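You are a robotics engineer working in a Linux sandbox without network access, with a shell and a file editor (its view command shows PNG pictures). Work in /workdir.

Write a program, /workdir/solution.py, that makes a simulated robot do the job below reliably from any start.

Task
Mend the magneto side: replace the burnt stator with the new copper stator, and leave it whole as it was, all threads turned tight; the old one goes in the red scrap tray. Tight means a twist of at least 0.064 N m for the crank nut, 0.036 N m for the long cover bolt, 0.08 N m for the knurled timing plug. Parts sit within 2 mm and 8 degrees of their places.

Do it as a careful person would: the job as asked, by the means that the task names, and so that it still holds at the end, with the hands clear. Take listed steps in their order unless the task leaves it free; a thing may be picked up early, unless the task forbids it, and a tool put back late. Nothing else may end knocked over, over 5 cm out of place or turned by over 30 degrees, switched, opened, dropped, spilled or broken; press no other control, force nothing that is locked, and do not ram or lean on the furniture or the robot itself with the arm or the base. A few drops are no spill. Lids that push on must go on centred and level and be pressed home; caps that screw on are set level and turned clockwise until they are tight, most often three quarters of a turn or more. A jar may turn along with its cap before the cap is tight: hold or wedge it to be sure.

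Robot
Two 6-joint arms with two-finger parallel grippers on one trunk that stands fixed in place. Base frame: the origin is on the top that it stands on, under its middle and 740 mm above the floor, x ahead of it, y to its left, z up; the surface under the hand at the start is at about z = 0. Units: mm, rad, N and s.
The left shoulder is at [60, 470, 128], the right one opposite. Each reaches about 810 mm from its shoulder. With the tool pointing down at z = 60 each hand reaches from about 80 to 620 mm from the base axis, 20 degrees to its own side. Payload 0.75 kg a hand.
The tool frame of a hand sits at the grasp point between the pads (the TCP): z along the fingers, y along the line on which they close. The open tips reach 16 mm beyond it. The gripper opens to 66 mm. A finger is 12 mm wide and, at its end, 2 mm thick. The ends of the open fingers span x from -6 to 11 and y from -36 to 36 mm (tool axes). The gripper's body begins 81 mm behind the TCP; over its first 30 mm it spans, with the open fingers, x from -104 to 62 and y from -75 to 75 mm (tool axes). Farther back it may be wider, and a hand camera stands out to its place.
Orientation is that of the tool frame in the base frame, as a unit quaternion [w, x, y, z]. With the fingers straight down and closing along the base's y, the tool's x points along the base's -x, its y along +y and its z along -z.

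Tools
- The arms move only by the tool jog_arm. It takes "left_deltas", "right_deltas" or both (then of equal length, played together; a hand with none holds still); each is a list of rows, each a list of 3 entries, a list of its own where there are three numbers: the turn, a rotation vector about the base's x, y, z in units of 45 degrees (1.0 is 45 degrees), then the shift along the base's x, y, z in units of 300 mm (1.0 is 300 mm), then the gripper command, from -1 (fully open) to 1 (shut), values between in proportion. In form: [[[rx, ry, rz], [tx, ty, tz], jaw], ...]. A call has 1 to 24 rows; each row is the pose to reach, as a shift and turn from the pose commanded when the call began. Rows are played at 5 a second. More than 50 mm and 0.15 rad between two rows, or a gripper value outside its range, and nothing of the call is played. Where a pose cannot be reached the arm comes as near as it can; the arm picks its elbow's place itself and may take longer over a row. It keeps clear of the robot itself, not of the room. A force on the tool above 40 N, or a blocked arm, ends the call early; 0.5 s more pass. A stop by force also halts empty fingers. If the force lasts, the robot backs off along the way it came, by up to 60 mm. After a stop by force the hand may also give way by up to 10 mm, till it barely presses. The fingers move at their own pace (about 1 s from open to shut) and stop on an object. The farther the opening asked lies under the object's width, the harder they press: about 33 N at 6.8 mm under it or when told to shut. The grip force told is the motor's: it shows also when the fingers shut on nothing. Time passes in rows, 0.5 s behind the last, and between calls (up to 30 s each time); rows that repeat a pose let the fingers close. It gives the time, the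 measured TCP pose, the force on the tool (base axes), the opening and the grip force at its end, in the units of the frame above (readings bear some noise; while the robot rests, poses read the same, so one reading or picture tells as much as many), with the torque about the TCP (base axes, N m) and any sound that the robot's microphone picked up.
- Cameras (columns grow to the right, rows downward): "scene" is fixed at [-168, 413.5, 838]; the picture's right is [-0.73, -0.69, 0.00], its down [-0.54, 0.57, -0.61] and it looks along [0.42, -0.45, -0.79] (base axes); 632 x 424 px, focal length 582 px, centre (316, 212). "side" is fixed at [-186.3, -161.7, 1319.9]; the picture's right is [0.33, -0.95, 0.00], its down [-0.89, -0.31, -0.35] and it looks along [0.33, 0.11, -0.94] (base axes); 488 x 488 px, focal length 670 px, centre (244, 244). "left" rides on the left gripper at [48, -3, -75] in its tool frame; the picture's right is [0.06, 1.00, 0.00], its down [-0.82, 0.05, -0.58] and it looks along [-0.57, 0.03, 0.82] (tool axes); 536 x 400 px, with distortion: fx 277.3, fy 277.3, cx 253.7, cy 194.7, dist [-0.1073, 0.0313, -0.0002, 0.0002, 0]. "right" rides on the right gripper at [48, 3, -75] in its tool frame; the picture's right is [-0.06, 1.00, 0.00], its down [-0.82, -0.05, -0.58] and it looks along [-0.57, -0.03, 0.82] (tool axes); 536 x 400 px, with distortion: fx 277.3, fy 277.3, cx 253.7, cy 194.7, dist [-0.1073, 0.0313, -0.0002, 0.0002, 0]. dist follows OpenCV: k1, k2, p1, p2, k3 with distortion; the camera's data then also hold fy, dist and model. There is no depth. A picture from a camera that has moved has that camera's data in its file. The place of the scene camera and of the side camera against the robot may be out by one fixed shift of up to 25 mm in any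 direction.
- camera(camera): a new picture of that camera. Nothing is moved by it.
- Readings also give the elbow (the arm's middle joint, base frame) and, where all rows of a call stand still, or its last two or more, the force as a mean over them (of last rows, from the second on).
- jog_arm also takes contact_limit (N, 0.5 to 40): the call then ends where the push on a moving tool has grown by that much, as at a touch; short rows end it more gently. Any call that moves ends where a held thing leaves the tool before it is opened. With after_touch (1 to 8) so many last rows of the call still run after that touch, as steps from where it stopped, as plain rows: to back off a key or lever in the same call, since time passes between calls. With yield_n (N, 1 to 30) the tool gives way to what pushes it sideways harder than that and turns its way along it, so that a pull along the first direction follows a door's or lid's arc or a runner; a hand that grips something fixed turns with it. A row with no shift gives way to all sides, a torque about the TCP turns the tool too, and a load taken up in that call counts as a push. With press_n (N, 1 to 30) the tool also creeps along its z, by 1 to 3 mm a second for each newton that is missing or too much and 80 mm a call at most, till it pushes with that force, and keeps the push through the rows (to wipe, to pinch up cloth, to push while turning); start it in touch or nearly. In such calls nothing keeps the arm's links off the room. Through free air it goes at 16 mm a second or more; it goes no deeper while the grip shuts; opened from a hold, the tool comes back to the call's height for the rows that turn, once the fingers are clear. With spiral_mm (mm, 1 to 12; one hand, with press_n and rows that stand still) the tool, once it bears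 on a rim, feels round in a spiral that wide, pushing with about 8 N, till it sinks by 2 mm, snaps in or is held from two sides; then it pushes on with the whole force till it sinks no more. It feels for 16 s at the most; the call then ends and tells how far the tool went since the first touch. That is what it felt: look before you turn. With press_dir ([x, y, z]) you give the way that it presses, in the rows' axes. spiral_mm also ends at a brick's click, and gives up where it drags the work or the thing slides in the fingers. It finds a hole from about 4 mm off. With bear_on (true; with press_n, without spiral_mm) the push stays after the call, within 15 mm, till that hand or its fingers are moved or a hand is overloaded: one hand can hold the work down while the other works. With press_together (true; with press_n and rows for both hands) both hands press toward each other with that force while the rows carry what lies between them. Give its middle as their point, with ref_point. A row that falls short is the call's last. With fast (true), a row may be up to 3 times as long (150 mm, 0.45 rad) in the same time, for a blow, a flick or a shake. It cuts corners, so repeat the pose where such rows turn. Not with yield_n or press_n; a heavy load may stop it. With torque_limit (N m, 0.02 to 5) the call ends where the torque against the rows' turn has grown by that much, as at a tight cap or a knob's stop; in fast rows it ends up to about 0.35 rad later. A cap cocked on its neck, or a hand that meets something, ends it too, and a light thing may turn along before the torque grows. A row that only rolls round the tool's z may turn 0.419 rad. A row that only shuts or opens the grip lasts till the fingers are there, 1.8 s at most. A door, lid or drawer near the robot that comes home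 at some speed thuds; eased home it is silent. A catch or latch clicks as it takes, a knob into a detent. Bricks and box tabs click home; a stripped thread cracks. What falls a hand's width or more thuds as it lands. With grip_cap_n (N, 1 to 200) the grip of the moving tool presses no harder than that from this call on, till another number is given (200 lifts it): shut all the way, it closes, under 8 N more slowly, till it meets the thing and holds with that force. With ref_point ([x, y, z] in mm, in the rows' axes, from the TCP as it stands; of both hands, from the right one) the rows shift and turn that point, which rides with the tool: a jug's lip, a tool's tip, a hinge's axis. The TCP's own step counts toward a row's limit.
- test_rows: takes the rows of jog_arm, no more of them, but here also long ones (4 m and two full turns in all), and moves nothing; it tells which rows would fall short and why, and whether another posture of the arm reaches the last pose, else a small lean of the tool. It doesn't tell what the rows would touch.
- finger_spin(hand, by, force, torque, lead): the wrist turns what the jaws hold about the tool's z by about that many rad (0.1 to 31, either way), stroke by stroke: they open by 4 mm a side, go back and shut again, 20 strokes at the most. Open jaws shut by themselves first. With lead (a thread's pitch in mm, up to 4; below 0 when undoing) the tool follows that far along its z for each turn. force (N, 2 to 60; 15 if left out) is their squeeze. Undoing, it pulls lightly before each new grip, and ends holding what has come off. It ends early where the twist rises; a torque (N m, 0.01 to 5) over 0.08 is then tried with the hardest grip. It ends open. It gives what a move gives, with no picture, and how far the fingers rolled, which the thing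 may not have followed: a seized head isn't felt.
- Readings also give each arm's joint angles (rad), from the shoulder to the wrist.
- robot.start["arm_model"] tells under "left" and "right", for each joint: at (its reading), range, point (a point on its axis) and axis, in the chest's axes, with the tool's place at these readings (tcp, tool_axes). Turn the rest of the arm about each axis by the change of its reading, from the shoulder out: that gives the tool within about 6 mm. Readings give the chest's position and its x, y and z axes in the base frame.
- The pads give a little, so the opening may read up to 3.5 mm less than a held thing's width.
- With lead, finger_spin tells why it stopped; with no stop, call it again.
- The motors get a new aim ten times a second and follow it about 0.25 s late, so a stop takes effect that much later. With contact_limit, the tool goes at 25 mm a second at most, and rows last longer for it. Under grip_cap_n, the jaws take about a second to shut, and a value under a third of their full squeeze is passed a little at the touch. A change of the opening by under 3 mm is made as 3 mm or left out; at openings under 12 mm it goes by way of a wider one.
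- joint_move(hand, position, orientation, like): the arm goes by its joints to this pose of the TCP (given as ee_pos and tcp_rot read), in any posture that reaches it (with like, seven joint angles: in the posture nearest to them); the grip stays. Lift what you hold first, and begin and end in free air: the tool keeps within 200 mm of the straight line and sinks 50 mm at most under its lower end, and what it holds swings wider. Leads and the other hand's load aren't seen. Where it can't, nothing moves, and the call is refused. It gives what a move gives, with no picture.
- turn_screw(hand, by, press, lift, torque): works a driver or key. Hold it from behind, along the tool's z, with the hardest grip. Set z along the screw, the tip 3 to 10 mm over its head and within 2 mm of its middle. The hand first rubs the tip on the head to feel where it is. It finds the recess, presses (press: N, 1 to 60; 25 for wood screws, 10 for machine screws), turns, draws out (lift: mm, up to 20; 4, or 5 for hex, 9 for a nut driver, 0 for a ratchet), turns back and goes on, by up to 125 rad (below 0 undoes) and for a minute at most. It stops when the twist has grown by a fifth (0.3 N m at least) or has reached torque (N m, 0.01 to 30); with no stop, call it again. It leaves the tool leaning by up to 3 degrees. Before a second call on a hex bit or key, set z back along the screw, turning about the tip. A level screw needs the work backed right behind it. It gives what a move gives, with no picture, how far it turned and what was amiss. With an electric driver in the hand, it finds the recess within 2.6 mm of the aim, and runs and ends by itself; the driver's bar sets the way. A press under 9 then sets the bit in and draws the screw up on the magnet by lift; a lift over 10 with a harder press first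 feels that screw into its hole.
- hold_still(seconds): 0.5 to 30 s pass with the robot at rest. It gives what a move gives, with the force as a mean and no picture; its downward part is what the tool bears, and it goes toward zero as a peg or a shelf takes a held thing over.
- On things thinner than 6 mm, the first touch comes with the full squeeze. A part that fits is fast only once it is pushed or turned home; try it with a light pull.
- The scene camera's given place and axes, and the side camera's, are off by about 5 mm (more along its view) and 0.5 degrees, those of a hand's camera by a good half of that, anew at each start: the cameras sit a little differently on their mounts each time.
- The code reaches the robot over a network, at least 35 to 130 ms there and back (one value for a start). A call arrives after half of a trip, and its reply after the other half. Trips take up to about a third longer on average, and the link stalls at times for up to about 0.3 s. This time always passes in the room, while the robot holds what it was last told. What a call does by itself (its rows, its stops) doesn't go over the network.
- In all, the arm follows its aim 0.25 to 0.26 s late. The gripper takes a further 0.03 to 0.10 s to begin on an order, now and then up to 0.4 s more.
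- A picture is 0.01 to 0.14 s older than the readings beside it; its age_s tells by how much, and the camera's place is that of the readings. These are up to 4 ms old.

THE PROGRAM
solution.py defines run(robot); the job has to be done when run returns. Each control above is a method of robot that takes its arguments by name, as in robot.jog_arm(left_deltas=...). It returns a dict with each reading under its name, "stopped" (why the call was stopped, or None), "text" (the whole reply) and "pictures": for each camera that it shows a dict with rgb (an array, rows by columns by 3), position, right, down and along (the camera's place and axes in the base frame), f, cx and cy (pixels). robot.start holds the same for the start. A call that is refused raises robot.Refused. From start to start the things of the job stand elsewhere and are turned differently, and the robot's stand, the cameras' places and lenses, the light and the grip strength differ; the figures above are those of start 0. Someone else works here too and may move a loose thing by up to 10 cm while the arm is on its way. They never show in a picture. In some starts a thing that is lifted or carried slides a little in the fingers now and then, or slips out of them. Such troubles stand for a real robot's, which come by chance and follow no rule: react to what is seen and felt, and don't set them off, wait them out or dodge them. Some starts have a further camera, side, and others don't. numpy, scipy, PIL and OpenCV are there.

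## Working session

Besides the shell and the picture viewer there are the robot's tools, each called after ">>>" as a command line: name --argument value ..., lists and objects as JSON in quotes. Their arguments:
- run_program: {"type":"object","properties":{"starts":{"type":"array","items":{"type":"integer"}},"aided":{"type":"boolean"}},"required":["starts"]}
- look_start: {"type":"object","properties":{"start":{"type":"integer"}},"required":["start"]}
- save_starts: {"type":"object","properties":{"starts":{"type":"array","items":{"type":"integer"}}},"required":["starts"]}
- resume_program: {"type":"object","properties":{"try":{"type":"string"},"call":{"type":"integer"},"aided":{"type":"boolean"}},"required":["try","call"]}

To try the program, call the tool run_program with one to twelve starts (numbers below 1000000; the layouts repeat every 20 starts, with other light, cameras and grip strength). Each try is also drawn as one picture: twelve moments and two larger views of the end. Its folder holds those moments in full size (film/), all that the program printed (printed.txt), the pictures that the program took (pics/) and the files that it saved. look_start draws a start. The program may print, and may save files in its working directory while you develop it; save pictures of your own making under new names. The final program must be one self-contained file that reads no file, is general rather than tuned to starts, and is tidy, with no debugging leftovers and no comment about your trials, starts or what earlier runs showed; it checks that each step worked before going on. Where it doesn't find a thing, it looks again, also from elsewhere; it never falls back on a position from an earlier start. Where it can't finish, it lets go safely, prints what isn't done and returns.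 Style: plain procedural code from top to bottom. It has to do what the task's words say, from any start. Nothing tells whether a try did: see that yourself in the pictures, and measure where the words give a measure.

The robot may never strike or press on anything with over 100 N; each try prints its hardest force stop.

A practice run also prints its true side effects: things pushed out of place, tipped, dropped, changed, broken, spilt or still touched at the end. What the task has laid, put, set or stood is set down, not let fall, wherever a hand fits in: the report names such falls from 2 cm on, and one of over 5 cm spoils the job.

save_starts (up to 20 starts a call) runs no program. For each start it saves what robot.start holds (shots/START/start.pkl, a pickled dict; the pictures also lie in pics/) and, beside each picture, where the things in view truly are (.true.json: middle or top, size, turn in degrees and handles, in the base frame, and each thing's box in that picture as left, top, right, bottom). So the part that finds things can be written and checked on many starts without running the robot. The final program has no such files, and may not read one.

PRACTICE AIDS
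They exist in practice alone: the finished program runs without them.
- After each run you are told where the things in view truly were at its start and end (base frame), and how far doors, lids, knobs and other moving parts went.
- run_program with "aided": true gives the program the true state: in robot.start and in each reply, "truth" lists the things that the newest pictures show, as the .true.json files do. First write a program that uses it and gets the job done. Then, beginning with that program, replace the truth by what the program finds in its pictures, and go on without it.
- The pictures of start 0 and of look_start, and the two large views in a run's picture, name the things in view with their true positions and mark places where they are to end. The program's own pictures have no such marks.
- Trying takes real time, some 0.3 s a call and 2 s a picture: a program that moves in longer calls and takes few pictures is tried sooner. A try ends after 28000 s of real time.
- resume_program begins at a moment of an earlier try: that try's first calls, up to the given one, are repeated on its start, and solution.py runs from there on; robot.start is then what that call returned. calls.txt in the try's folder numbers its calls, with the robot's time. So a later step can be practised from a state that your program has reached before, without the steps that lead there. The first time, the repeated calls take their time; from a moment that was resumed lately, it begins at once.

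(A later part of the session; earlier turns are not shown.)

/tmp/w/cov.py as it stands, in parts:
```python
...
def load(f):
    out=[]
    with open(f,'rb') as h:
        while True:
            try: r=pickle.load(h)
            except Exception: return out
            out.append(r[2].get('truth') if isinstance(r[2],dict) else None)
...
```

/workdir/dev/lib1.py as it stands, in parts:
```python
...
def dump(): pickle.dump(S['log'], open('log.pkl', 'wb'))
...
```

>>> run_program --starts '[524,530,534,539,553,2053,571,565,526,545,512,521]' --aided true

```text
start 524: the program ran to its end; ended at 682 s after 462 calls; force stops 0; side effects: none; picture: runs/092_start524/film.png
truly, at the start (base frame, mm): small sprocket middle [220.0, -72.0, 69.0], turned -90.0 degrees; domed magneto cover middle [194.0, 69.0, 94.0], turned -90.0 degrees; neutral switch middle [150.0, -65.0, 64.0], turned -90.0 degrees; copper stator middle [178.0, -201.0, 8.0], turned 177.0 degrees; sprocket collar middle [220.0, -72.0, 81.0], turned -90.0 degrees; long cover bolt middle [266.0, 23.0, 88.0], turned -90.0 degrees; long cover bolt middle [192.0, 140.0, 88.0], turned -90.0 degrees; long cover bolt middle [127.0, 18.0, 88.0], turned -90.0 degrees; knurled timing plug middle [195.0, 60.0, 130.0], turned -90.0 degrees; mag scrap top [188.0, 295.0, 4.0], turned -95.0 degrees; leaflet middle [489.0, 123.0, 133.0], turned -86.0 degrees; red scrap tray middle [188.0, 295.0, 11.0], turned -95.0 degrees
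truly, at the end (base frame, mm): small sprocket middle [220.0, -72.0, 69.0], turned -90.0 degrees; domed magneto cover middle [194.0, 69.0, 94.0], turned -90.0 degrees; neutral switch middle [150.0, -65.0, 64.0], turned -90.0 degrees; copper stator middle [178.0, -201.0, 8.0], turned 177.0 degrees; sprocket collar middle [220.0, -72.0, 81.0], turned -90.0 degrees; long cover bolt middle [266.0, 23.0, 94.0], turned 92.0 degrees; long cover bolt middle [192.0, 140.0, 94.0], turned 105.0 degrees; long cover bolt middle [127.0, 18.0, 94.0], turned -69.0 degrees; knurled timing plug middle [195.0, 60.0, 130.0], turned -90.0 degrees; mag scrap top [188.0, 295.0, 4.0], turned -95.0 degrees; red scrap tray middle [188.0, 295.0, 11.0], turned -95.0 degrees; leaflet middle [489.0, 123.0, 133.0], turned -86.0 degrees

start 530: the program ran to its end; ended at 665 s after 411 calls; force stops 0; side effects: none; picture: runs/092_start530/film.png
truly, at the start (base frame, mm): small sprocket middle [270.0, -172.0, 69.0], turned -90.0 degrees; domed magneto cover middle [244.0, -31.0, 94.0], turned -90.0 degrees; neutral switch middle [200.0, -165.0, 64.0], turned -90.0 degrees; copper stator middle [198.0, -254.0, 9.0], turned 174.0 degrees; sprocket collar middle [270.0, -172.0, 81.0], turned -90.0 degrees; long cover bolt middle [316.0, -78.0, 88.0], turned -90.0 degrees; long cover bolt middle [242.0, 40.0, 88.0], turned -90.0 degrees; long cover bolt middle [177.0, -82.0, 88.0], turned -90.0 degrees; knurled timing plug middle [245.0, -40.0, 130.0], turned -90.0 degrees; mag scrap top [165.0, 220.0, 4.0], turned -85.0 degrees; leaflet middle [501.0, -140.0, 133.0], turned -102.0 degrees; red scrap tray middle [165.0, 220.0, 11.0], turned -85.0 degrees
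truly, at the end (base frame, mm): small sprocket middle [270.0, -172.0, 69.0], turned -90.0 degrees; domed magneto cover middle [243.0, -31.0, 94.0], turned -90.0 degrees; neutral switch middle [200.0, -165.0, 64.0], turned -90.0 degrees; copper stator middle [198.0, -254.0, 9.0], turned 174.0 degrees; sprocket collar middle [270.0, -172.0, 81.0], turned -90.0 degrees; long cover bolt middle [316.0, -78.0, 93.0], turned 46.0 degrees; long cover bolt middle [242.0, 40.0, 94.0], turned 126.0 degrees; long cover bolt middle [177.0, -82.0, 94.0], turned 48.0 degrees; knurled timing plug middle [244.0, -40.0, 130.0], turned -90.0 degrees; mag scrap top [165.0, 220.0, 4.0], turned -85.0 degrees; leaflet middle [501.0, -140.0, 133.0], turned -102.0 degrees; red scrap tray middle [165.0, 220.0, 11.0], turned -85.0 degrees

start 534: the program ran to its end; ended at 673 s after 442 calls; force stops 0; side effects: none; picture: runs/092_start534/film.png
truly, at the start (base frame, mm): small sprocket middle [270.0, -72.0, 69.0], turned -90.0 degrees; domed magneto cover middle [244.0, 69.0, 94.0], turned -90.0 degrees; neutral switch middle [200.0, -65.0, 64.0], turned -90.0 degrees; copper stator middle [122.0, -194.0, 8.0], turned -21.0 degrees; sprocket collar middle [270.0, -72.0, 81.0], turned -90.0 degrees; long cover bolt middle [316.0, 22.0, 88.0], turned -90.0 degrees; long cover bolt middle [242.0, 140.0, 88.0], turned -90.0 degrees; long cover bolt middle [177.0, 18.0, 88.0], turned -90.0 degrees; knurled timing plug middle [245.0, 60.0, 130.0], turned -90.0 degrees; mag scrap top [189.0, 297.0, 4.0], turned -72.0 degrees; leaflet middle [494.0, 50.0, 133.0], turned -94.0 degrees; red scrap tray middle [189.0, 297.0, 11.0], turned -72.0 degrees
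truly, at the end (base frame, mm): small sprocket middle [270.0, -72.0, 69.0], turned -90.0 degrees; domed magneto cover middle [244.0, 68.0, 94.0], turned -90.0 degrees; neutral switch middle [200.0, -65.0, 64.0], turned -90.0 degrees; copper stator middle [122.0, -194.0, 8.0], turned -21.0 degrees; sprocket collar middle [270.0, -72.0, 81.0], turned -90.0 degrees; long cover bolt middle [316.0, 22.0, 94.0], turned 91.0 degrees; long cover bolt middle [242.0, 140.0, 94.0], turned 119.0 degrees; long cover bolt middle [177.0, 18.0, 94.0], turned 84.0 degrees; knurled timing plug middle [245.0, 60.0, 130.0], turned -90.0 degrees; mag scrap top [189.0, 297.0, 4.0], turned -72.0 degrees; leaflet middle [494.0, 50.0, 133.0], turned -94.0 degrees; red scrap tray middle [189.0, 297.0, 11.0], turned -72.0 degrees

start 539: the program ran to its end; ended at 765 s after 477 calls; force stops 0; side effects: none; picture: runs/092_start539/film.png
truly, at the start (base frame, mm): small sprocket middle [220.0, -122.0, 69.0], turned -90.0 degrees; domed magneto cover middle [194.0, 19.0, 94.0], turned -90.0 degrees; neutral switch middle [150.0, -115.0, 64.0], turned -90.0 degrees; copper stator middle [91.0, -296.0, 8.0], turned 107.0 degrees; sprocket collar middle [220.0, -122.0, 81.0], turned -90.0 degrees; long cover bolt middle [266.0, -28.0, 88.0], turned -90.0 degrees; long cover bolt middle [192.0, 90.0, 88.0], turned -90.0 degrees; long cover bolt middle [127.0, -32.0, 88.0], turned -90.0 degrees; knurled timing plug middle [195.0, 10.0, 130.0], turned -90.0 degrees; mag scrap top [169.0, 278.0, 4.0], turned -76.0 degrees; leaflet middle [479.0, -59.0, 133.0], turned -95.0 degrees; red scrap tray middle [169.0, 278.0, 11.0], turned -76.0 degrees
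truly, at the end (base frame, mm): small sprocket middle [220.0, -122.0, 69.0], turned -90.0 degrees; domed magneto cover middle [193.0, 19.0, 94.0], turned -90.0 degrees; neutral switch middle [150.0, -115.0, 64.0], turned -90.0 degrees; copper stator middle [91.0, -296.0, 8.0], turned 107.0 degrees; sprocket collar middle [220.0, -122.0, 81.0], turned -90.0 degrees; long cover bolt middle [266.0, -28.0, 94.0], turned -169.0 degrees; long cover bolt middle [192.0, 90.0, 94.0], turned 92.0 degrees; long cover bolt middle [127.0, -32.0, 94.0], turned -66.0 degrees; knurled timing plug middle [194.0, 11.0, 130.0], turned -90.0 degrees; mag scrap top [169.0, 278.0, 4.0], turned -76.0 degrees; leaflet middle [479.0, -59.0, 133.0], turned -95.0 degrees; red scrap tray middle [169.0, 278.0, 11.0], turned -76.0 degrees

start 553: the program ran to its end; ended at 625 s after 387 calls; force stops 0; side effects: mag plug is still touched; picture: runs/092_start553/film.png
truly, at the start (base frame, mm): small sprocket middle [220.0, -122.0, 69.0], turned -90.0 degrees; domed magneto cover middle [194.0, 19.0, 94.0], turned -90.0 degrees; neutral switch middle [150.0, -115.0, 64.0], turned -90.0 degrees; copper stator middle [139.0, -290.0, 8.0], turned -44.0 degrees; sprocket collar middle [220.0, -122.0, 81.0], turned -90.0 degrees; long cover bolt middle [266.0, -27.0, 88.0], turned -90.0 degrees; long cover bolt middle [192.0, 90.0, 88.0], turned -90.0 degrees; long cover bolt middle [127.0, -32.0, 88.0], turned -90.0 degrees; knurled timing plug middle [195.0, 10.0, 130.0], turned -90.0 degrees; mag scrap top [283.0, 243.0, 4.0], turned -87.0 degrees; leaflet middle [444.0, -108.0, 133.0], turned -77.0 degrees; red scrap tray middle [283.0, 243.0, 11.0], turned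 -87.0 degrees
truly, at the end (base frame, mm): small flywheel middle [195.0, 10.0, 75.0], turned -90.0 degrees; small sprocket middle [220.0, -122.0, 69.0], turned -90.0 degrees; domed magneto cover middle [472.0, 283.0, 69.0], turned -90.0 degrees; neutral switch middle [150.0, -115.0, 64.0], turned -90.0 degrees; copper stator middle [139.0, -290.0, 8.0], turned -44.0 degrees; pick-up coil middle [253.0, 10.0, 64.0], turned -90.0 degrees; sprocket collar middle [220.0, -122.0, 81.0], turned -90.0 degrees; crank nut middle [195.0, 10.0, 103.0], turned -90.0 degrees; long cover bolt middle [544.0, 236.0, 63.0], turned 98.0 degrees; long cover bolt middle [470.0, 354.0, 62.0], turned 87.0 degrees; long cover bolt middle [405.0, 231.0, 63.0], turned -170.0 degrees; knurled timing plug middle [473.0, 274.0, 105.0], turned -90.0 degrees; mag scrap top [283.0, 243.0, 4.0], turned -87.0 degrees; red scrap tray middle [283.0, 243.0, 11.0], turned -87.0 degrees; leaflet middle [444.0, -108.0, 133.0], turned -77.0 degrees

start 2053: the program ran to its end; ended at 524 s after 317 calls; force stops 0; side effects: mag plug is still touched; picture: runs/092_start2053/film.png
truly, at the start (base frame, mm): small sprocket middle [220.0, -122.0, 69.0], turned -90.0 degrees; domed magneto cover middle [194.0, 19.0, 94.0], turned -90.0 degrees; neutral switch middle [150.0, -115.0, 64.0], turned -90.0 degrees; copper stator middle [138.0, -290.0, 8.0], turned -44.0 degrees; sprocket collar middle [220.0, -122.0, 81.0], turned -90.0 degrees; long cover bolt middle [266.0, -28.0, 88.0], turned -90.0 degrees; long cover bolt middle [192.0, 90.0, 88.0], turned -90.0 degrees; long cover bolt middle [127.0, -32.0, 88.0], turned -90.0 degrees; knurled timing plug middle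 [195.0, 10.0, 130.0], turned -90.0 degrees; mag scrap top [283.0, 243.0, 4.0], turned -87.0 degrees; leaflet middle [444.0, -108.0, 133.0], turned -77.0 degrees; red scrap tray middle [283.0, 243.0, 11.0], turned -87.0 degrees
truly, at the end (base frame, mm): small flywheel middle [195.0, 10.0, 75.0], turned -90.0 degrees; thick washer middle [195.0, 10.0, 96.0], turned -90.0 degrees; small sprocket middle [220.0, -122.0, 69.0], turned -90.0 degrees; hollow dowel middle [259.0, 60.0, 60.0], turned -89.0 degrees; hollow dowel middle [125.0, 50.0, 60.0], turned -89.0 degrees; domed magneto cover middle [474.0, 284.0, 67.0], turned -90.0 degrees; neutral switch middle [150.0, -115.0, 64.0], turned -90.0 degrees; copper stator middle [138.0, -290.0, 8.0], turned -44.0 degrees; pick-up coil middle [253.0, 10.0, 64.0], turned -90.0 degrees; sprocket collar middle [220.0, -122.0, 81.0], turned -90.0 degrees; crank nut middle [195.0, 10.0, 103.0], turned -90.0 degrees; long cover bolt middle [546.0, 238.0, 61.0], turned 100.0 degrees; long cover bolt middle [473.0, 356.0, 61.0], turned 105.0 degrees; long cover bolt middle [407.0, 234.0, 61.0], turned -47.0 degrees; knurled timing plug middle [475.0, 275.0, 103.0], turned -90.0 degrees; mag scrap top [283.0, 243.0, 4.0], turned -87.0 degrees

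start 571: the program ran to its end; ended at 729 s after 473 calls; force stops 0; side effects: none; picture: runs/092_start571/film.png
truly, at the start (base frame, mm): small sprocket middle [220.0, -122.0, 69.0], turned -90.0 degrees; domed magneto cover middle [194.0, 19.0, 94.0], turned -90.0 degrees; neutral switch middle [150.0, -115.0, 64.0], turned -90.0 degrees; copper stator middle [113.0, -267.0, 8.0], turned -42.0 degrees; sprocket collar middle [220.0, -122.0, 81.0], turned -90.0 degrees; long cover bolt middle [266.0, -27.0, 88.0], turned -90.0 degrees; long cover bolt middle [192.0, 90.0, 88.0], turned -90.0 degrees; long cover bolt middle [127.0, -32.0, 88.0], turned -90.0 degrees; knurled timing plug middle [195.0, 10.0, 130.0], turned -90.0 degrees; mag scrap top [115.0, 236.0, 4.0], turned -104.0 degrees; leaflet middle [449.0, 65.0, 133.0], turned -86.0 degrees; red scrap tray middle [115.0, 236.0, 11.0], turned -104.0 degrees
truly, at the end (base frame, mm): small sprocket middle [220.0, -122.0, 69.0], turned -90.0 degrees; domed magneto cover middle [194.0, 18.0, 94.0], turned -90.0 degrees; neutral switch middle [150.0, -115.0, 64.0], turned -90.0 degrees; copper stator middle [113.0, -267.0, 8.0], turned -42.0 degrees; sprocket collar middle [220.0, -122.0, 81.0], turned -90.0 degrees; long cover bolt middle [266.0, -27.0, 94.0], turned 97.0 degrees; long cover bolt middle [192.0, 90.0, 94.0], turned 91.0 degrees; long cover bolt middle [127.0, -32.0, 94.0], turned -91.0 degrees; knurled timing plug middle [195.0, 9.0, 130.0], turned -90.0 degrees; mag scrap top [115.0, 236.0, 4.0], turned -104.0 degrees; leaflet middle [449.0, 65.0, 133.0], turned -86.0 degrees; red scrap tray middle [115.0, 236.0, 11.0], turned -104.0 degrees

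start 565: the program ran to its end; ended at 753 s after 490 calls; force stops 0; side effects: none; picture: runs/092_start565/film.png
truly, at the start (base frame, mm): small sprocket middle [270.0, -72.0, 69.0], turned -90.0 degrees; domed magneto cover middle [244.0, 69.0, 94.0], turned -90.0 degrees; neutral switch middle [200.0, -65.0, 64.0], turned -90.0 degrees; copper stator middle [102.0, -146.0, 8.0], turned 169.0 degrees; sprocket collar middle [270.0, -72.0, 81.0], turned -90.0 degrees; long cover bolt middle [316.0, 23.0, 88.0], turned -90.0 degrees; long cover bolt middle [242.0, 140.0, 88.0], turned -90.0 degrees; long cover bolt middle [177.0, 18.0, 88.0], turned -90.0 degrees; knurled timing plug middle [245.0, 60.0, 130.0], turned -90.0 degrees; mag scrap top [214.0, 325.0, 4.0], turned -75.0 degrees; leaflet middle [459.0, 62.0, 133.0], turned -93.0 degrees; red scrap tray middle [214.0, 325.0, 11.0], turned -75.0 degrees
truly, at the end (base frame, mm): small sprocket middle [270.0, -72.0, 69.0], turned -90.0 degrees; domed magneto cover middle [245.0, 69.0, 94.0], turned -90.0 degrees; neutral switch middle [200.0, -65.0, 64.0], turned -90.0 degrees; copper stator middle [102.0, -146.0, 8.0], turned 169.0 degrees; sprocket collar middle [270.0, -72.0, 81.0], turned -90.0 degrees; long cover bolt middle [316.0, 23.0, 94.0], turned 93.0 degrees; long cover bolt middle [242.0, 140.0, 94.0], turned 93.0 degrees; long cover bolt middle [177.0, 18.0, 94.0], turned 76.0 degrees; knurled timing plug middle [246.0, 60.0, 130.0], turned -90.0 degrees; mag scrap top [214.0, 325.0, 4.0], turned -75.0 degrees; leaflet middle [459.0, 62.0, 133.0], turned -93.0 degrees; red scrap tray middle [214.0, 325.0, 11.0], turned -75.0 degrees

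start 526: the program ran to its end; ended at 666 s after 432 calls; force stops 0; side effects: none; picture: runs/092_start526/film.png
truly, at the start (base frame, mm): small sprocket middle [270.0, -172.0, 69.0], turned -90.0 degrees; domed magneto cover middle [244.0, -31.0, 94.0], turned -90.0 degrees; neutral switch middle [200.0, -165.0, 64.0], turned -90.0 degrees; copper stator middle [34.0, -192.0, 8.0], turned -62.0 degrees; sprocket collar middle [270.0, -172.0, 81.0], turned -90.0 degrees; long cover bolt middle [316.0, -78.0, 88.0], turned -90.0 degrees; long cover bolt middle [242.0, 40.0, 88.0], turned -90.0 degrees; long cover bolt middle [177.0, -82.0, 88.0], turned -90.0 degrees; knurled timing plug middle [245.0, -40.0, 130.0], turned -90.0 degrees; mag scrap top [177.0, 214.0, 4.0], turned -87.0 degrees; leaflet middle [492.0, -195.0, 133.0], turned -93.0 degrees; red scrap tray middle [177.0, 214.0, 11.0], turned -87.0 degrees
truly, at the end (base frame, mm): small sprocket middle [270.0, -172.0, 69.0], turned -90.0 degrees; domed magneto cover middle [245.0, -31.0, 94.0], turned -90.0 degrees; neutral switch middle [200.0, -165.0, 64.0], turned -90.0 degrees; copper stator middle [34.0, -192.0, 8.0], turned -62.0 degrees; sprocket collar middle [270.0, -172.0, 81.0], turned -90.0 degrees; long cover bolt middle [316.0, -78.0, 94.0], turned 16.0 degrees; long cover bolt middle [242.0, 40.0, 94.0], turned 64.0 degrees; long cover bolt middle [177.0, -82.0, 94.0], turned 173.0 degrees; knurled timing plug middle [245.0, -40.0, 130.0], turned -90.0 degrees; mag scrap top [177.0, 214.0, 4.0], turned -87.0 degrees; leaflet middle [492.0, -195.0, 133.0], turned -93.0 degrees; red scrap tray middle [177.0, 214.0, 11.0], turned -87.0 degrees

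start 545: the program ran to its end; ended at 705 s after 472 calls; force stops 0; side effects: none; picture: runs/092_start545/film.png
truly, at the start (base frame, mm): small sprocket middle [270.0, -72.0, 69.0], turned -90.0 degrees; domed magneto cover middle [244.0, 69.0, 94.0], turned -90.0 degrees; neutral switch middle [200.0, -65.0, 64.0], turned -90.0 degrees; copper stator middle [102.0, -146.0, 8.0], turned 169.0 degrees; sprocket collar middle [270.0, -72.0, 81.0], turned -90.0 degrees; long cover bolt middle [316.0, 22.0, 88.0], turned -90.0 degrees; long cover bolt middle [242.0, 140.0, 88.0], turned -90.0 degrees; long cover bolt middle [177.0, 18.0, 88.0], turned -90.0 degrees; knurled timing plug middle [245.0, 60.0, 130.0], turned -90.0 degrees; mag scrap top [214.0, 325.0, 4.0], turned -75.0 degrees; red scrap tray middle [214.0, 325.0, 11.0], turned -75.0 degrees; leaflet middle [459.0, 62.0, 133.0], turned -93.0 degrees
truly, at the end (base frame, mm): small sprocket middle [270.0, -72.0, 69.0], turned -90.0 degrees; domed magneto cover middle [244.0, 69.0, 94.0], turned -90.0 degrees; neutral switch middle [200.0, -65.0, 64.0], turned -90.0 degrees; copper stator middle [102.0, -146.0, 8.0], turned 169.0 degrees; sprocket collar middle [270.0, -72.0, 81.0], turned -90.0 degrees; long cover bolt middle [316.0, 22.0, 94.0], turned 7.0 degrees; long cover bolt middle [242.0, 140.0, 94.0], turned 116.0 degrees; long cover bolt middle [177.0, 18.0, 94.0], turned 77.0 degrees; knurled timing plug middle [245.0, 60.0, 130.0], turned -90.0 degrees; mag scrap top [214.0, 325.0, 4.0], turned -75.0 degrees; leaflet middle [459.0, 62.0, 133.0], turned -93.0 degrees; red scrap tray middle [214.0, 325.0, 11.0], turned -75.0 degrees

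start 512: the program ran to its end; ended at 711 s after 468 calls; force stops 0; side effects: none; picture: runs/092_start512/film.png
truly, at the start (base frame, mm): small sprocket middle [270.0, -172.0, 69.0], turned -90.0 degrees; domed magneto cover middle [244.0, -31.0, 94.0], turned -90.0 degrees; neutral switch middle [200.0, -165.0, 64.0], turned -90.0 degrees; copper stator middle [77.0, -273.0, 8.0], turned -135.0 degrees; sprocket collar middle [270.0, -172.0, 81.0], turned -90.0 degrees; long cover bolt middle [316.0, -78.0, 88.0], turned -90.0 degrees; long cover bolt middle [242.0, 40.0, 88.0], turned -90.0 degrees; long cover bolt middle [177.0, -82.0, 88.0], turned -90.0 degrees; knurled timing plug middle [245.0, -40.0, 130.0], turned -90.0 degrees; mag scrap top [218.0, 167.0, 4.0], turned -70.0 degrees; leaflet middle [543.0, -57.0, 133.0], turned -95.0 degrees; red scrap tray middle [218.0, 167.0, 11.0], turned -70.0 degrees
truly, at the end (base frame, mm): small sprocket middle [270.0, -172.0, 69.0], turned -90.0 degrees; domed magneto cover middle [245.0, -31.0, 94.0], turned -90.0 degrees; neutral switch middle [200.0, -165.0, 64.0], turned -90.0 degrees; copper stator middle [77.0, -273.0, 8.0], turned -135.0 degrees; sprocket collar middle [270.0, -172.0, 81.0], turned -90.0 degrees; long cover bolt middle [316.0, -78.0, 94.0], turned 82.0 degrees; long cover bolt middle [242.0, 40.0, 94.0], turned 90.0 degrees; long cover bolt middle [177.0, -82.0, 94.0], turned 77.0 degrees; knurled timing plug middle [246.0, -40.0, 130.0], turned -90.0 degrees; mag scrap top [218.0, 167.0, 4.0], turned -70.0 degrees; red scrap tray middle [218.0, 167.0, 11.0], turned -70.0 degrees; leaflet middle [543.0, -57.0, 133.0], turned -95.0 degrees

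start 521: the program ran to its end; ended at 727 s after 487 calls; force stops 0; side effects: none; picture: runs/092_start521/film.png
truly, at the start (base frame, mm): small sprocket middle [270.0, -72.0, 69.0], turned -90.0 degrees; domed magneto cover middle [244.0, 69.0, 94.0], turned -90.0 degrees; neutral switch middle [200.0, -65.0, 64.0], turned -90.0 degrees; copper stator middle [101.0, -218.0, 8.0], turned -178.0 degrees; sprocket collar middle [270.0, -72.0, 81.0], turned -90.0 degrees; long cover bolt middle [316.0, 23.0, 88.0], turned -90.0 degrees; long cover bolt middle [242.0, 140.0, 88.0], turned -90.0 degrees; long cover bolt middle [177.0, 18.0, 88.0], turned -90.0 degrees; knurled timing plug middle [245.0, 60.0, 130.0], turned -90.0 degrees; mag scrap top [315.0, 306.0, 4.0], turned -82.0 degrees; leaflet middle [475.0, -77.0, 133.0], turned -83.0 degrees; red scrap tray middle [315.0, 306.0, 11.0], turned -82.0 degrees
truly, at the end (base frame, mm): small sprocket middle [270.0, -72.0, 69.0], turned -90.0 degrees; domed magneto cover middle [244.0, 69.0, 94.0], turned -90.0 degrees; neutral switch middle [200.0, -65.0, 64.0], turned -90.0 degrees; copper stator middle [101.0, -218.0, 8.0], turned -178.0 degrees; sprocket collar middle [270.0, -72.0, 81.0], turned -90.0 degrees; long cover bolt middle [316.0, 23.0, 94.0], turned 86.0 degrees; long cover bolt middle [242.0, 140.0, 94.0], turned 91.0 degrees; long cover bolt middle [177.0, 18.0, 94.0], turned 81.0 degrees; knurled timing plug middle [245.0, 61.0, 130.0], turned -90.0 degrees; leaflet middle [475.0, -77.0, 133.0], turned -83.0 degrees; red scrap tray middle [315.0, 306.0, 11.0], turned -82.0 degrees
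```

```bash
cd /workdir; for s in 553 2053; do echo "## $s"; grep "spots" runs/092_start$s/log.txt; tail -14 runs/092_start$s/log.txt | cut -c1-170; done; grep "spots\|down cover" runs/080_start553/log.txt runs/084_start573/log.txt; grep -h "settled" runs/092*/log.txt | awk '{print $NF}' | tr '\n' ' '
```

```text
## 553
[66 83] spots left -9.91 washer [-130.  190.] flywheel [-230.  245.] crank nut [-180.  130.] cover [280. 265.]
[325 539] down cover -0.8 T[280, 273, 34] y0 t0
[334 552] sight left 10 207 0.92 [-0.24 -0.37 -0.2 ] [-0.11  0.06  0.04]
[339 559]  guess cover [280.52 264.81  -0.16] -0.1 t 0 0.88 0.87 73 True
[339 559] found cover [280.52 264.81  -0.16] -0.1 t 0 T[280, 273, 34] y0 t0
[339 559]  grip [-0.  0. -1.] 45 0.0
[342 563]  again [-0.12 -0.18 -0.23] -0.3 t 0 0.89 0.65
[345 566]  again [ 0.09  0.02 -0.13] -0.4 t 0 0.95 0.62
[351 574] shut cover 27.7 [281.71 263.13  83.82] T[280, 273, 34] y0 t0
[353 574]  hold cover [-0.12  0.37 -0.44] [-0.    0.02 -0.3 ] 0.95 0.49 T[280, 273, 34] y0 t0
[360 583]  hold cover [ 0.14  0.09 -0.07] [-0.2   0.18  0.  ] 0.93 0.48 T[-2, 8, 164] y0 t0
[376 604] settled in 10
[381 614] lifted cover [  1.58  -1.35 215.02] T[0, 8, 164] y0 t1
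[386 624] down cover 14.3 T[278, 273, 48] y0 t0
[387 625] STUCK the cover meets something where it is to be set down
## 2053
[66 82] spots left -10.16 washer [-155.  175.] flywheel [-65. 245.] crank nut [-225.  140.] cover [280. 265.]
[66 82] tray [ 88.   231.27   0.  ] 0.97 copper [ -59.52 -300.83    0.  ] 0.57 T[88, 233, 11] y3 t0 T[-57, -300, 8] y46 t0
[66 82] spots left -10.16 washer [-155.  175.] flywheel [-65. 245.] crank nut [-225.  140.] cover [280. 265.]
[71 96] sight left 7 171 0.94 [ 0.07  0.02 -0.32] [-0.04  0.05  0.04]
[94 127] sight right 7 126 0.89 [-0.04  0.56  0.53] [-0.05  0.02  0.02]
[170 252] pull cover bolt 7.1 7.7 10.1 T[71, -38, 88] y0 t0 T[-3, 80, 88] y0 t0 T[-67, -42, 102] y21 t0
[177 260] sight right 8 75 0.94 [-0.26 -0.33 -0.24] [-0.01  0.11  0.08]
[229 361] pull cover bolt 7.7 6.8 9.0 T[71, -37, 100] y-170 t0 T[-3, 80, 88] y0 t0 T[-68, -42, 94] y44 t0
[238 378] sight left 8 138 0.86 [-0.28  0.37  0.05] [-0.08  0.02 -0.11]
[294 486] pull cover bolt 7.7 7.1 8.8 T[71, -38, 94] y-170 t0 T[-3, 79, 101] y176 t0 T[-68, -42, 94] y44 t0
[301 495] sight left 9 157 0.86 [-0.06 -0.22  0.06] [ 0.2   0.04 -0.06]
[307 503] shut cover 27.8 [  1.82  -1.9  145.25] T[-1, 8, 94] y0 t0
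[311 513] lifted cover [  1.37  -1.56 215.34] T[-1, 9, 164] y0 t0
[316 523] down cover 15.7 T[279, 273, 50] y0 t0
[317 524] STUCK the cover meets something where it is to be set down
runs/080_start553/log.txt:[66 84] spots left -11.19 crank nut [-150.  175.] flywheel [-60. 245.] washer [-220.  135.] cover [275. 255.]
runs/080_start553/log.txt:[286 483] down cover -0.1 T[275, 264, 34] y0 t0
runs/084_start573/log.txt:[66 83] spots left -7.43 washer [-130.  180.] crank nut [-50. 175.] flywheel [-225.  245.] cover [280. 265.]
runs/084_start573/log.txt:[280 476] down cover -1.3 T[281, 273, 34] y0 t0
11 20 15 26 8 14 10 26 15 11 6 2 3 2 1 8 6 9 14 26 13 16 13 4 10 26 10 26 4 11 18 
```

```bash
cd /workdir && cat > /tmp/w/calls.py <<'E'
import pickle,sys,numpy as np
np.set_printoptions(precision=3,suppress=True,linewidth=200)
run,a,b,h=sys.argv[1],int(sys.argv[2]),int(sys.argv[3]),sys.argv[4]
with open(f'/workdir/runs/{run}/rec.pkl','rb') as f:
    last=None
    for i in range(b+1):
        try: n,k,r=pickle.load(f)
        except EOFError: break
        if i>=a:
            rows=k.get(h+'_deltas')
            print(i,n,len(rows) if rows else '', np.round(np.array(rows[-1][1])*300,1) if rows else '',r.get(h+'_ee_pos'),'F',r.get(h+'_force'),r.get(h+'_joint angles'),(r.get('stopped') or '')[:60])
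E
python /tmp/w/calls.py 092_start2053 310 317 left; echo; python /tmp/w/calls.py 092_start553 315 325 left; echo; python /tmp/w/calls.py 092_start553 381 387 left; python - <<'E'
import cv2,glob,numpy as np
f=sorted(glob.glob('/workdir/runs/092_start2053/film/*'));print(f[-4:])
E
```

```text
310 jog_arm 4 [-0.5  0.7 14. ] [200.3, 11.3, 174.2] F [0.6, -2.3, -11.3] [1.278, 0.449, 0.0, 1.119, -0.007, 1.595, 0.478] 
311 jog_arm 6 [ 0.1  0.8 31.2] [199.9, 12.5, 215.7] F [-6.4, 17.9, -14.7] [1.278, 0.454, 0.0, 0.972, -0.007, 1.735, 0.48] 
312 jog_arm 10 [ 18.9 173.5  -4.9] [219.8, 183.5, 212.4] F [6.6, -12.1, 0.1] [1.065, -0.087, 0.0, 1.724, -0.005, 1.527, -0.387] 
313 jog_arm 10 [258.4  89.6   4.4] [477.3, 276.8, 216.5] F [-17.7, 8.4, -14.6] [0.436, 0.374, 0.0, 1.096, -0.007, 1.689, -0.368] 
314 jog_arm 6 [   2.2   -2.1 -116.8] [477.8, 274.6, 104.7] F [-1.4, 0.8, -2.7] [0.44, 0.408, 0.0, 1.417, -0.007, 1.332, -0.363] 
315 jog_arm 3 [0.1 0.3 1.4] [476.5, 275.1, 102.4] F [-7.4, 3.5, -7.5] [0.44, 0.408, 0.0, 1.424, -0.007, 1.328, -0.363] 
316 jog_arm 3 [ 0.1 -0.  -4. ] [477.2, 274.8, 101.0] F [-4.4, 2.2, -3.7] [0.44, 0.408, 0.0, 1.428, -0.007, 1.319, -0.363] 
317 jog_arm 4 [ 1.2  0.1 32.9] [477.1, 275.0, 118.5] F [5.6, -2.0, -10.2] [0.44, 0.394, 0.0, 1.391, -0.009, 1.372, -0.363] 

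315 jog_arm 4 [-0.8  1.  18.4] [200.9, 11.6, 175.3] F [5.4, -17.1, -3.0] [1.274, 0.447, 0.0, 1.117, -0.003, 1.597, 0.464] 
316 jog_arm 6 [-0.1  0.5 31.5] [200.7, 12.1, 215.2] F [-3.7, 12.9, -11.8] [1.274, 0.452, 0.0, 0.976, -0.003, 1.728, 0.464] 
317 jog_arm 10 [-19.2 173.5  -5.8] [180.4, 184.3, 215.1] F [5.4, -13.7, -0.7] [1.173, -0.147, 0.0, 1.78, -0.003, 1.532, -0.4] 
318 jog_arm 11 [298.1  89.9   5.4] [477.2, 276.7, 214.9] F [-14.8, 7.2, -13.8] [0.436, 0.372, 0.0, 1.105, -0.007, 1.681, -0.372] 
319 jog_arm 6 [   1.8   -1.8 -116.9] [475.5, 274.1, 102.4] F [-1.5, 0.7, -4.5] [0.442, 0.405, 0.0, 1.429, -0.003, 1.323, -0.365] 
320 jog_arm 3 [ 2.3 -0.   1. ] [477.3, 274.3, 100.7] F [-6.3, 2.5, -5.9] [0.44, 0.41, 0.0, 1.428, -0.003, 1.318, -0.367] 
321 jog_arm 3 [-1.7  0.8 -6.2] [477.9, 275.4, 97.1] F [2.0, -0.8, -1.8] [0.436, 0.414, 0.0, 1.435, -0.003, 1.307, -0.372] 
322 jog_arm 3 [-0.3 -0.9 -4. ] [478.4, 275.3, 91.7] F [-1.5, 0.6, -4.3] [0.438, 0.422, 0.0, 1.438, -0.005, 1.297, -0.372] 
323 jog_arm 3 [ 0.1  0.  -4. ] [477.5, 275.2, 87.3] F [-0.5, 0.8, -4.5] [0.438, 0.422, 0.0, 1.454, -0.005, 1.279, -0.37] 
324 jog_arm 3 [ 0.3  0.4 -4. ] [476.8, 275.3, 85.3] F [-2.0, 1.7, -3.1] [0.44, 0.422, 0.0, 1.461, -0.007, 1.272, -0.368] 
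325 jog_arm 3 [ 0.3  0.3 -4. ] [477.7, 274.8, 84.8] F [8.0, -4.3, 7.9] [0.44, 0.422, 0.0, 1.463, -0.005, 1.267, -0.37] 

381 jog_arm 5 [ 0.   0.7 23.7] [199.8, 13.2, 215.5] F [-5.2, 15.6, -12.9] [1.274, 0.44, 0.0, 0.993, -0.003, 1.712, 0.463] 
382 jog_arm 10 [ 19.6 173.1  -4.4] [219.8, 184.1, 213.3] F [7.2, -12.4, -1.1] [1.063, -0.089, 0.0, 1.724, -0.003, 1.531, -0.407] 
383 jog_arm 10 [258.9  90.4   4.4] [477.2, 278.5, 218.8] F [-16.0, 8.1, -13.5] [0.429, 0.365, 0.0, 1.101, 0.002, 1.686, -0.377] 
384 jog_arm 6 [   1.8   -2.2 -117.2] [475.7, 273.4, 103.1] F [-4.6, 2.0, -4.1] [0.442, 0.403, 0.0, 1.429, 0.0, 1.323, -0.375] 
385 jog_arm 3 [0.4 0.9 0.2] [475.7, 273.8, 102.4] F [-9.9, 3.6, -7.1] [0.442, 0.403, 0.0, 1.431, 0.0, 1.319, -0.375] 
386 jog_arm 3 [ 0.1 -0.1 -4. ] [475.2, 275.0, 99.3] F [-13.7, 5.6, -6.7] [0.438, 0.405, 0.0, 1.44, 0.0, 1.312, -0.377] 
387 jog_arm 4 [-0.9 -1.1 32.6] [475.1, 274.7, 119.3] F [4.1, -2.2, -9.7] [0.44, 0.391, 0.0, 1.395, 0.002, 1.375, -0.377] 
['/workdir/runs/092_start2053/film/08_281s.png', '/workdir/runs/092_start2053/film/09_350s.png', '/workdir/runs/092_start2053/film/10_434s.png', '/workdir/runs/092_start2053/film/11_524s.png']
```

```bash
cd /workdir && cat > /tmp/w/low.py <<'E'
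import glob,pickle,re,sys,numpy as np
def load(f):
    out=[]
    with open(f,'rb') as h:
        while True:
            try: n,k,r=pickle.load(h)
            except Exception: return out
            hand=[x for x in ('left','right') if x+'_deltas' in k]
            out.append((r[hand[0]+'_force'][2],r[hand[0]+'_ee_pos'][2]) if hand and 'refused' not in r else None)
rows=[]
for d in sorted(sum((glob.glob(p) for p in sys.argv[1:]),[])):
    try: log=open(d+'/log.txt').read()
    except: continue
    T=load(d+'/rec.pkl')
    for n,kind,name,h in re.findall(r'\[(\d+) \d+\]  ?(down|rests) ([a-z ]+) (-?[\d.]+) ',log):
        n=int(n)
        if n<len(T) and T[n] and T[n-1] and not (kind=='rests' and name=='cover'): rows.append((d[5:],n,kind,name,float(h),T[n][0],T[n-1][0],T[n-1][1]-T[n][1]))
pickle.dump(rows,open('/tmp/w/low.pkl','wb'))
for key in sorted({r[2:4] for r in rows}):
    R=[r for r in rows if r[2:4]==key]; F=np.array([r[5] for r in R]); H=np.array([r[4] for r in R])
    print(key,len(R),'F pct',np.percentile(F,[0,5,25,50,75,100]).round(1),'h pct',np.percentile(H,[0,5,50,95,100]).round(1))
for r in rows:
    if r[5]<2 or (r[4]>3 and r[0][:3]!='091' and r[3]!='washer'): print(r[:7],round(r[7],1))
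E
python /tmp/w/low.py 'runs/07[4-9]_*' 'runs/08[0-4]_*' 'runs/09[12]_*' | head -90
```

```text
('down', 'burnt stator') 45 F pct [ 8.4 10.3 13.5 17.6 21.4 36.1] h pct [-1.  -0.9 -0.1  1.6  3.5]
('down', 'cover') 91 F pct [-6.7 -3.1  1.   5.2 10.8 23.8] h pct [-1.9 -1.6  0.3  8.5 15.7]
('down', 'crank nut') 83 F pct [ 8.9 12.2 13.8 16.4 18.6 28.9] h pct [-3.5 -2.7 -0.5  1.6  6.4]
('down', 'flywheel') 65 F pct [-0.6  3.9  7.3 11.3 15.9 30.6] h pct [-2.1 -1.8 -0.3  2.   2.7]
('down', 'washer') 91 F pct [11.  12.6 13.5 15.5 18.8 26.6] h pct [-2.8 -1.6  0.1  1.7  4. ]
('rests', 'copper stator') 48 F pct [-3.8  2.9  5.9  7.9 10.1 14.8] h pct [-0.5  0.1  0.8  7.5 12.7]
('rests', 'crank nut') 45 F pct [ 3.6  6.3  9.1 10.7 12.9 15.5] h pct [-1.1 -0.8  0.3  4.5  4.8]
('rests', 'flywheel') 60 F pct [ 0.4  0.8  2.   4.6  7.  11.5] h pct [-0.9 -0.6 -0.3  0.1  0.2]
('rests', 'washer') 44 F pct [ 5.4  6.4  7.2  9.2 11.5 14.9] h pct [-0.5 -0.5 -0.2  0.1  0.1]
('074_start506', 258, 'down', 'cover', 1.8, -0.9, -5.6) 1.2
('075_start511', 675, 'rests', 'crank nut', 4.5, 13.7, 6.3) 0.4
('075_start512', 582, 'rests', 'crank nut', 4.5, 11.0, -0.1) 1.1
('075_start515', 408, 'down', 'flywheel', -1.0, 0.9, -1.7) 1.0
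('075_start516', 272, 'down', 'cover', 0.3, 0.1, -3.8) 2.2
('075_start516', 505, 'rests', 'copper stator', 10.4, 8.3, -3.1) 1.3
('075_start516', 521, 'rests', 'copper stator', 0.5, -3.8, 3.4) -0.3
('075_start516', 630, 'rests', 'crank nut', 4.0, 7.7, 2.2) 0.7
('075_start517', 501, 'rests', 'copper stator', 9.9, 6.6, 6.8) 2.6
('075_start517', 553, 'rests', 'flywheel', -0.6, 0.7, -2.5) 0.2
('075_start519', 264, 'down', 'cover', 2.7, 1.7, -2.3) 1.1
('075_start519', 347, 'down', 'crank nut', 3.1, 13.3, 3.8) 0.8
('075_start520', 253, 'down', 'cover', 0.6, 0.7, -3.8) 2.1
('075_start521', 263, 'down', 'cover', -0.3, -0.3, -6.4) 0.8
('076_start523', 262, 'down', 'cover', 0.6, 0.5, -3.5) 1.6
('076_start523', 531, 'rests', 'flywheel', -0.1, 0.9, -1.4) 0.0
('076_start525', 351, 'down', 'crank nut', 3.1, 12.5, 6.8) 1.4
('076_start525', 490, 'rests', 'copper stator', 1.1, 1.6, -1.6) 0.2
('076_start528', 265, 'down', 'cover', 2.8, -3.2, -5.5) 1.9
('076_start528', 611, 'rests', 'crank nut', 4.8, 12.7, 5.1) 0.5
('076_start529', 482, 'down', 'burnt stator', 3.5, 18.2, 7.0) 0.6
('076_start533', 284, 'down', 'cover', -1.1, -1.0, -1.9) 1.7
('076_start533', 565, 'rests', 'flywheel', 0.0, 1.3, -1.3) 0.4
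('076_start533', 657, 'rests', 'crank nut', 4.2, 10.6, 3.1) 0.1
('076_start534', 259, 'down', 'cover', 0.1, -1.6, -5.9) 1.2
('080_start539', 276, 'down', 'cover', 2.2, -1.1, -3.8) 2.5
('080_start554', 616, 'rests', 'crank nut', 4.8, 11.1, 1.0) 0.5
('080_start559', 303, 'down', 'cover', 8.5, -3.1, -6.8) 2.5
('080_start559', 585, 'rests', 'flywheel', -0.0, 1.1, -4.5) 1.6
('080_start559', 668, 'rests', 'crank nut', 3.1, 9.4, 10.3) 0.6
('081_start559', 303, 'down', 'cover', 8.5, -3.1, -6.8) 2.5
('081_start559', 585, 'rests', 'flywheel', -0.0, 1.1, -4.5) 1.6
('081_start559', 722, 'rests', 'crank nut', 3.8, 10.7, 1.9) 0.7
('082_start559', 303, 'down', 'cover', 8.5, -3.1, -6.8) 2.5
('082_start559', 585, 'rests', 'flywheel', -0.0, 1.1, -4.5) 1.6
('082_start559', 668, 'rests', 'crank nut', 3.1, 9.4, 10.3) 0.6
('084_start562', 279, 'down', 'cover', 2.6, -0.9, -4.0) 1.9
('084_start568', 463, 'rests', 'copper stator', 12.7, 6.9, -1.7) 0.0
('084_start571', 429, 'down', 'flywheel', -0.1, -0.6, -2.9) 2.5
('084_start571', 565, 'rests', 'flywheel', -0.2, 1.8, 5.0) 0.0
('084_start573', 280, 'down', 'cover', -1.3, 1.5, -4.4) 0.8
('091_start2057', 463, 'rests', 'flywheel', -0.8, 1.3, -6.0) 0.0
('091_start580', 266, 'down', 'cover', 1.1, -2.4, -1.7) 1.6
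('091_start581', 267, 'down', 'cover', 11.3, -5.1, -5.7) 1.3
('091_start581', 446, 'rests', 'flywheel', -0.1, 1.5, -1.6) 0.0
('091_start583', 268, 'down', 'cover', 1.8, 0.2, -4.7) 1.9
('091_start583', 431, 'rests', 'flywheel', -0.4, 1.5, -5.4) 0.1
('091_start584', 497, 'rests', 'flywheel', -0.1, 1.7, 5.3) 0.1
('091_start585', 430, 'rests', 'flywheel', -0.9, 0.8, -3.5) 0.2
('091_start586', 290, 'down', 'cover', 1.0, 1.3, -4.4) 1.2
('091_start588', 262, 'down', 'cover', -0.3, -0.9, -2.8) 1.7
('091_start588', 466, 'rests', 'flywheel', -0.2, 1.1, -0.2) 0.0
('091_start588', 1069, 'rests', 'flywheel', -0.3, 0.6, -6.3) 1.4
('091_start591', 487, 'rests', 'flywheel', -0.3, 0.4, -7.3) 0.4
('092_start2053', 316, 'down', 'cover', 15.7, -3.7, -7.5) 1.4
('092_start521', 309, 'down', 'cover', -0.4, 1.7, -3.6) 1.6
('092_start521', 388, 'down', 'cover', -1.2, -1.7, -4.9) 0.9
('092_start526', 283, 'down', 'cover', 1.2, -1.5, -5.1) 1.6
('092_start539', 430, 'down', 'cover', 2.3, -0.3, -1.6) 0.9
('092_start553', 386, 'down', 'cover', 14.3, -6.7, -7.1) 3.1
('092_start571', 312, 'down', 'cover', 0.7, -1.7, -2.6) 1.9
```

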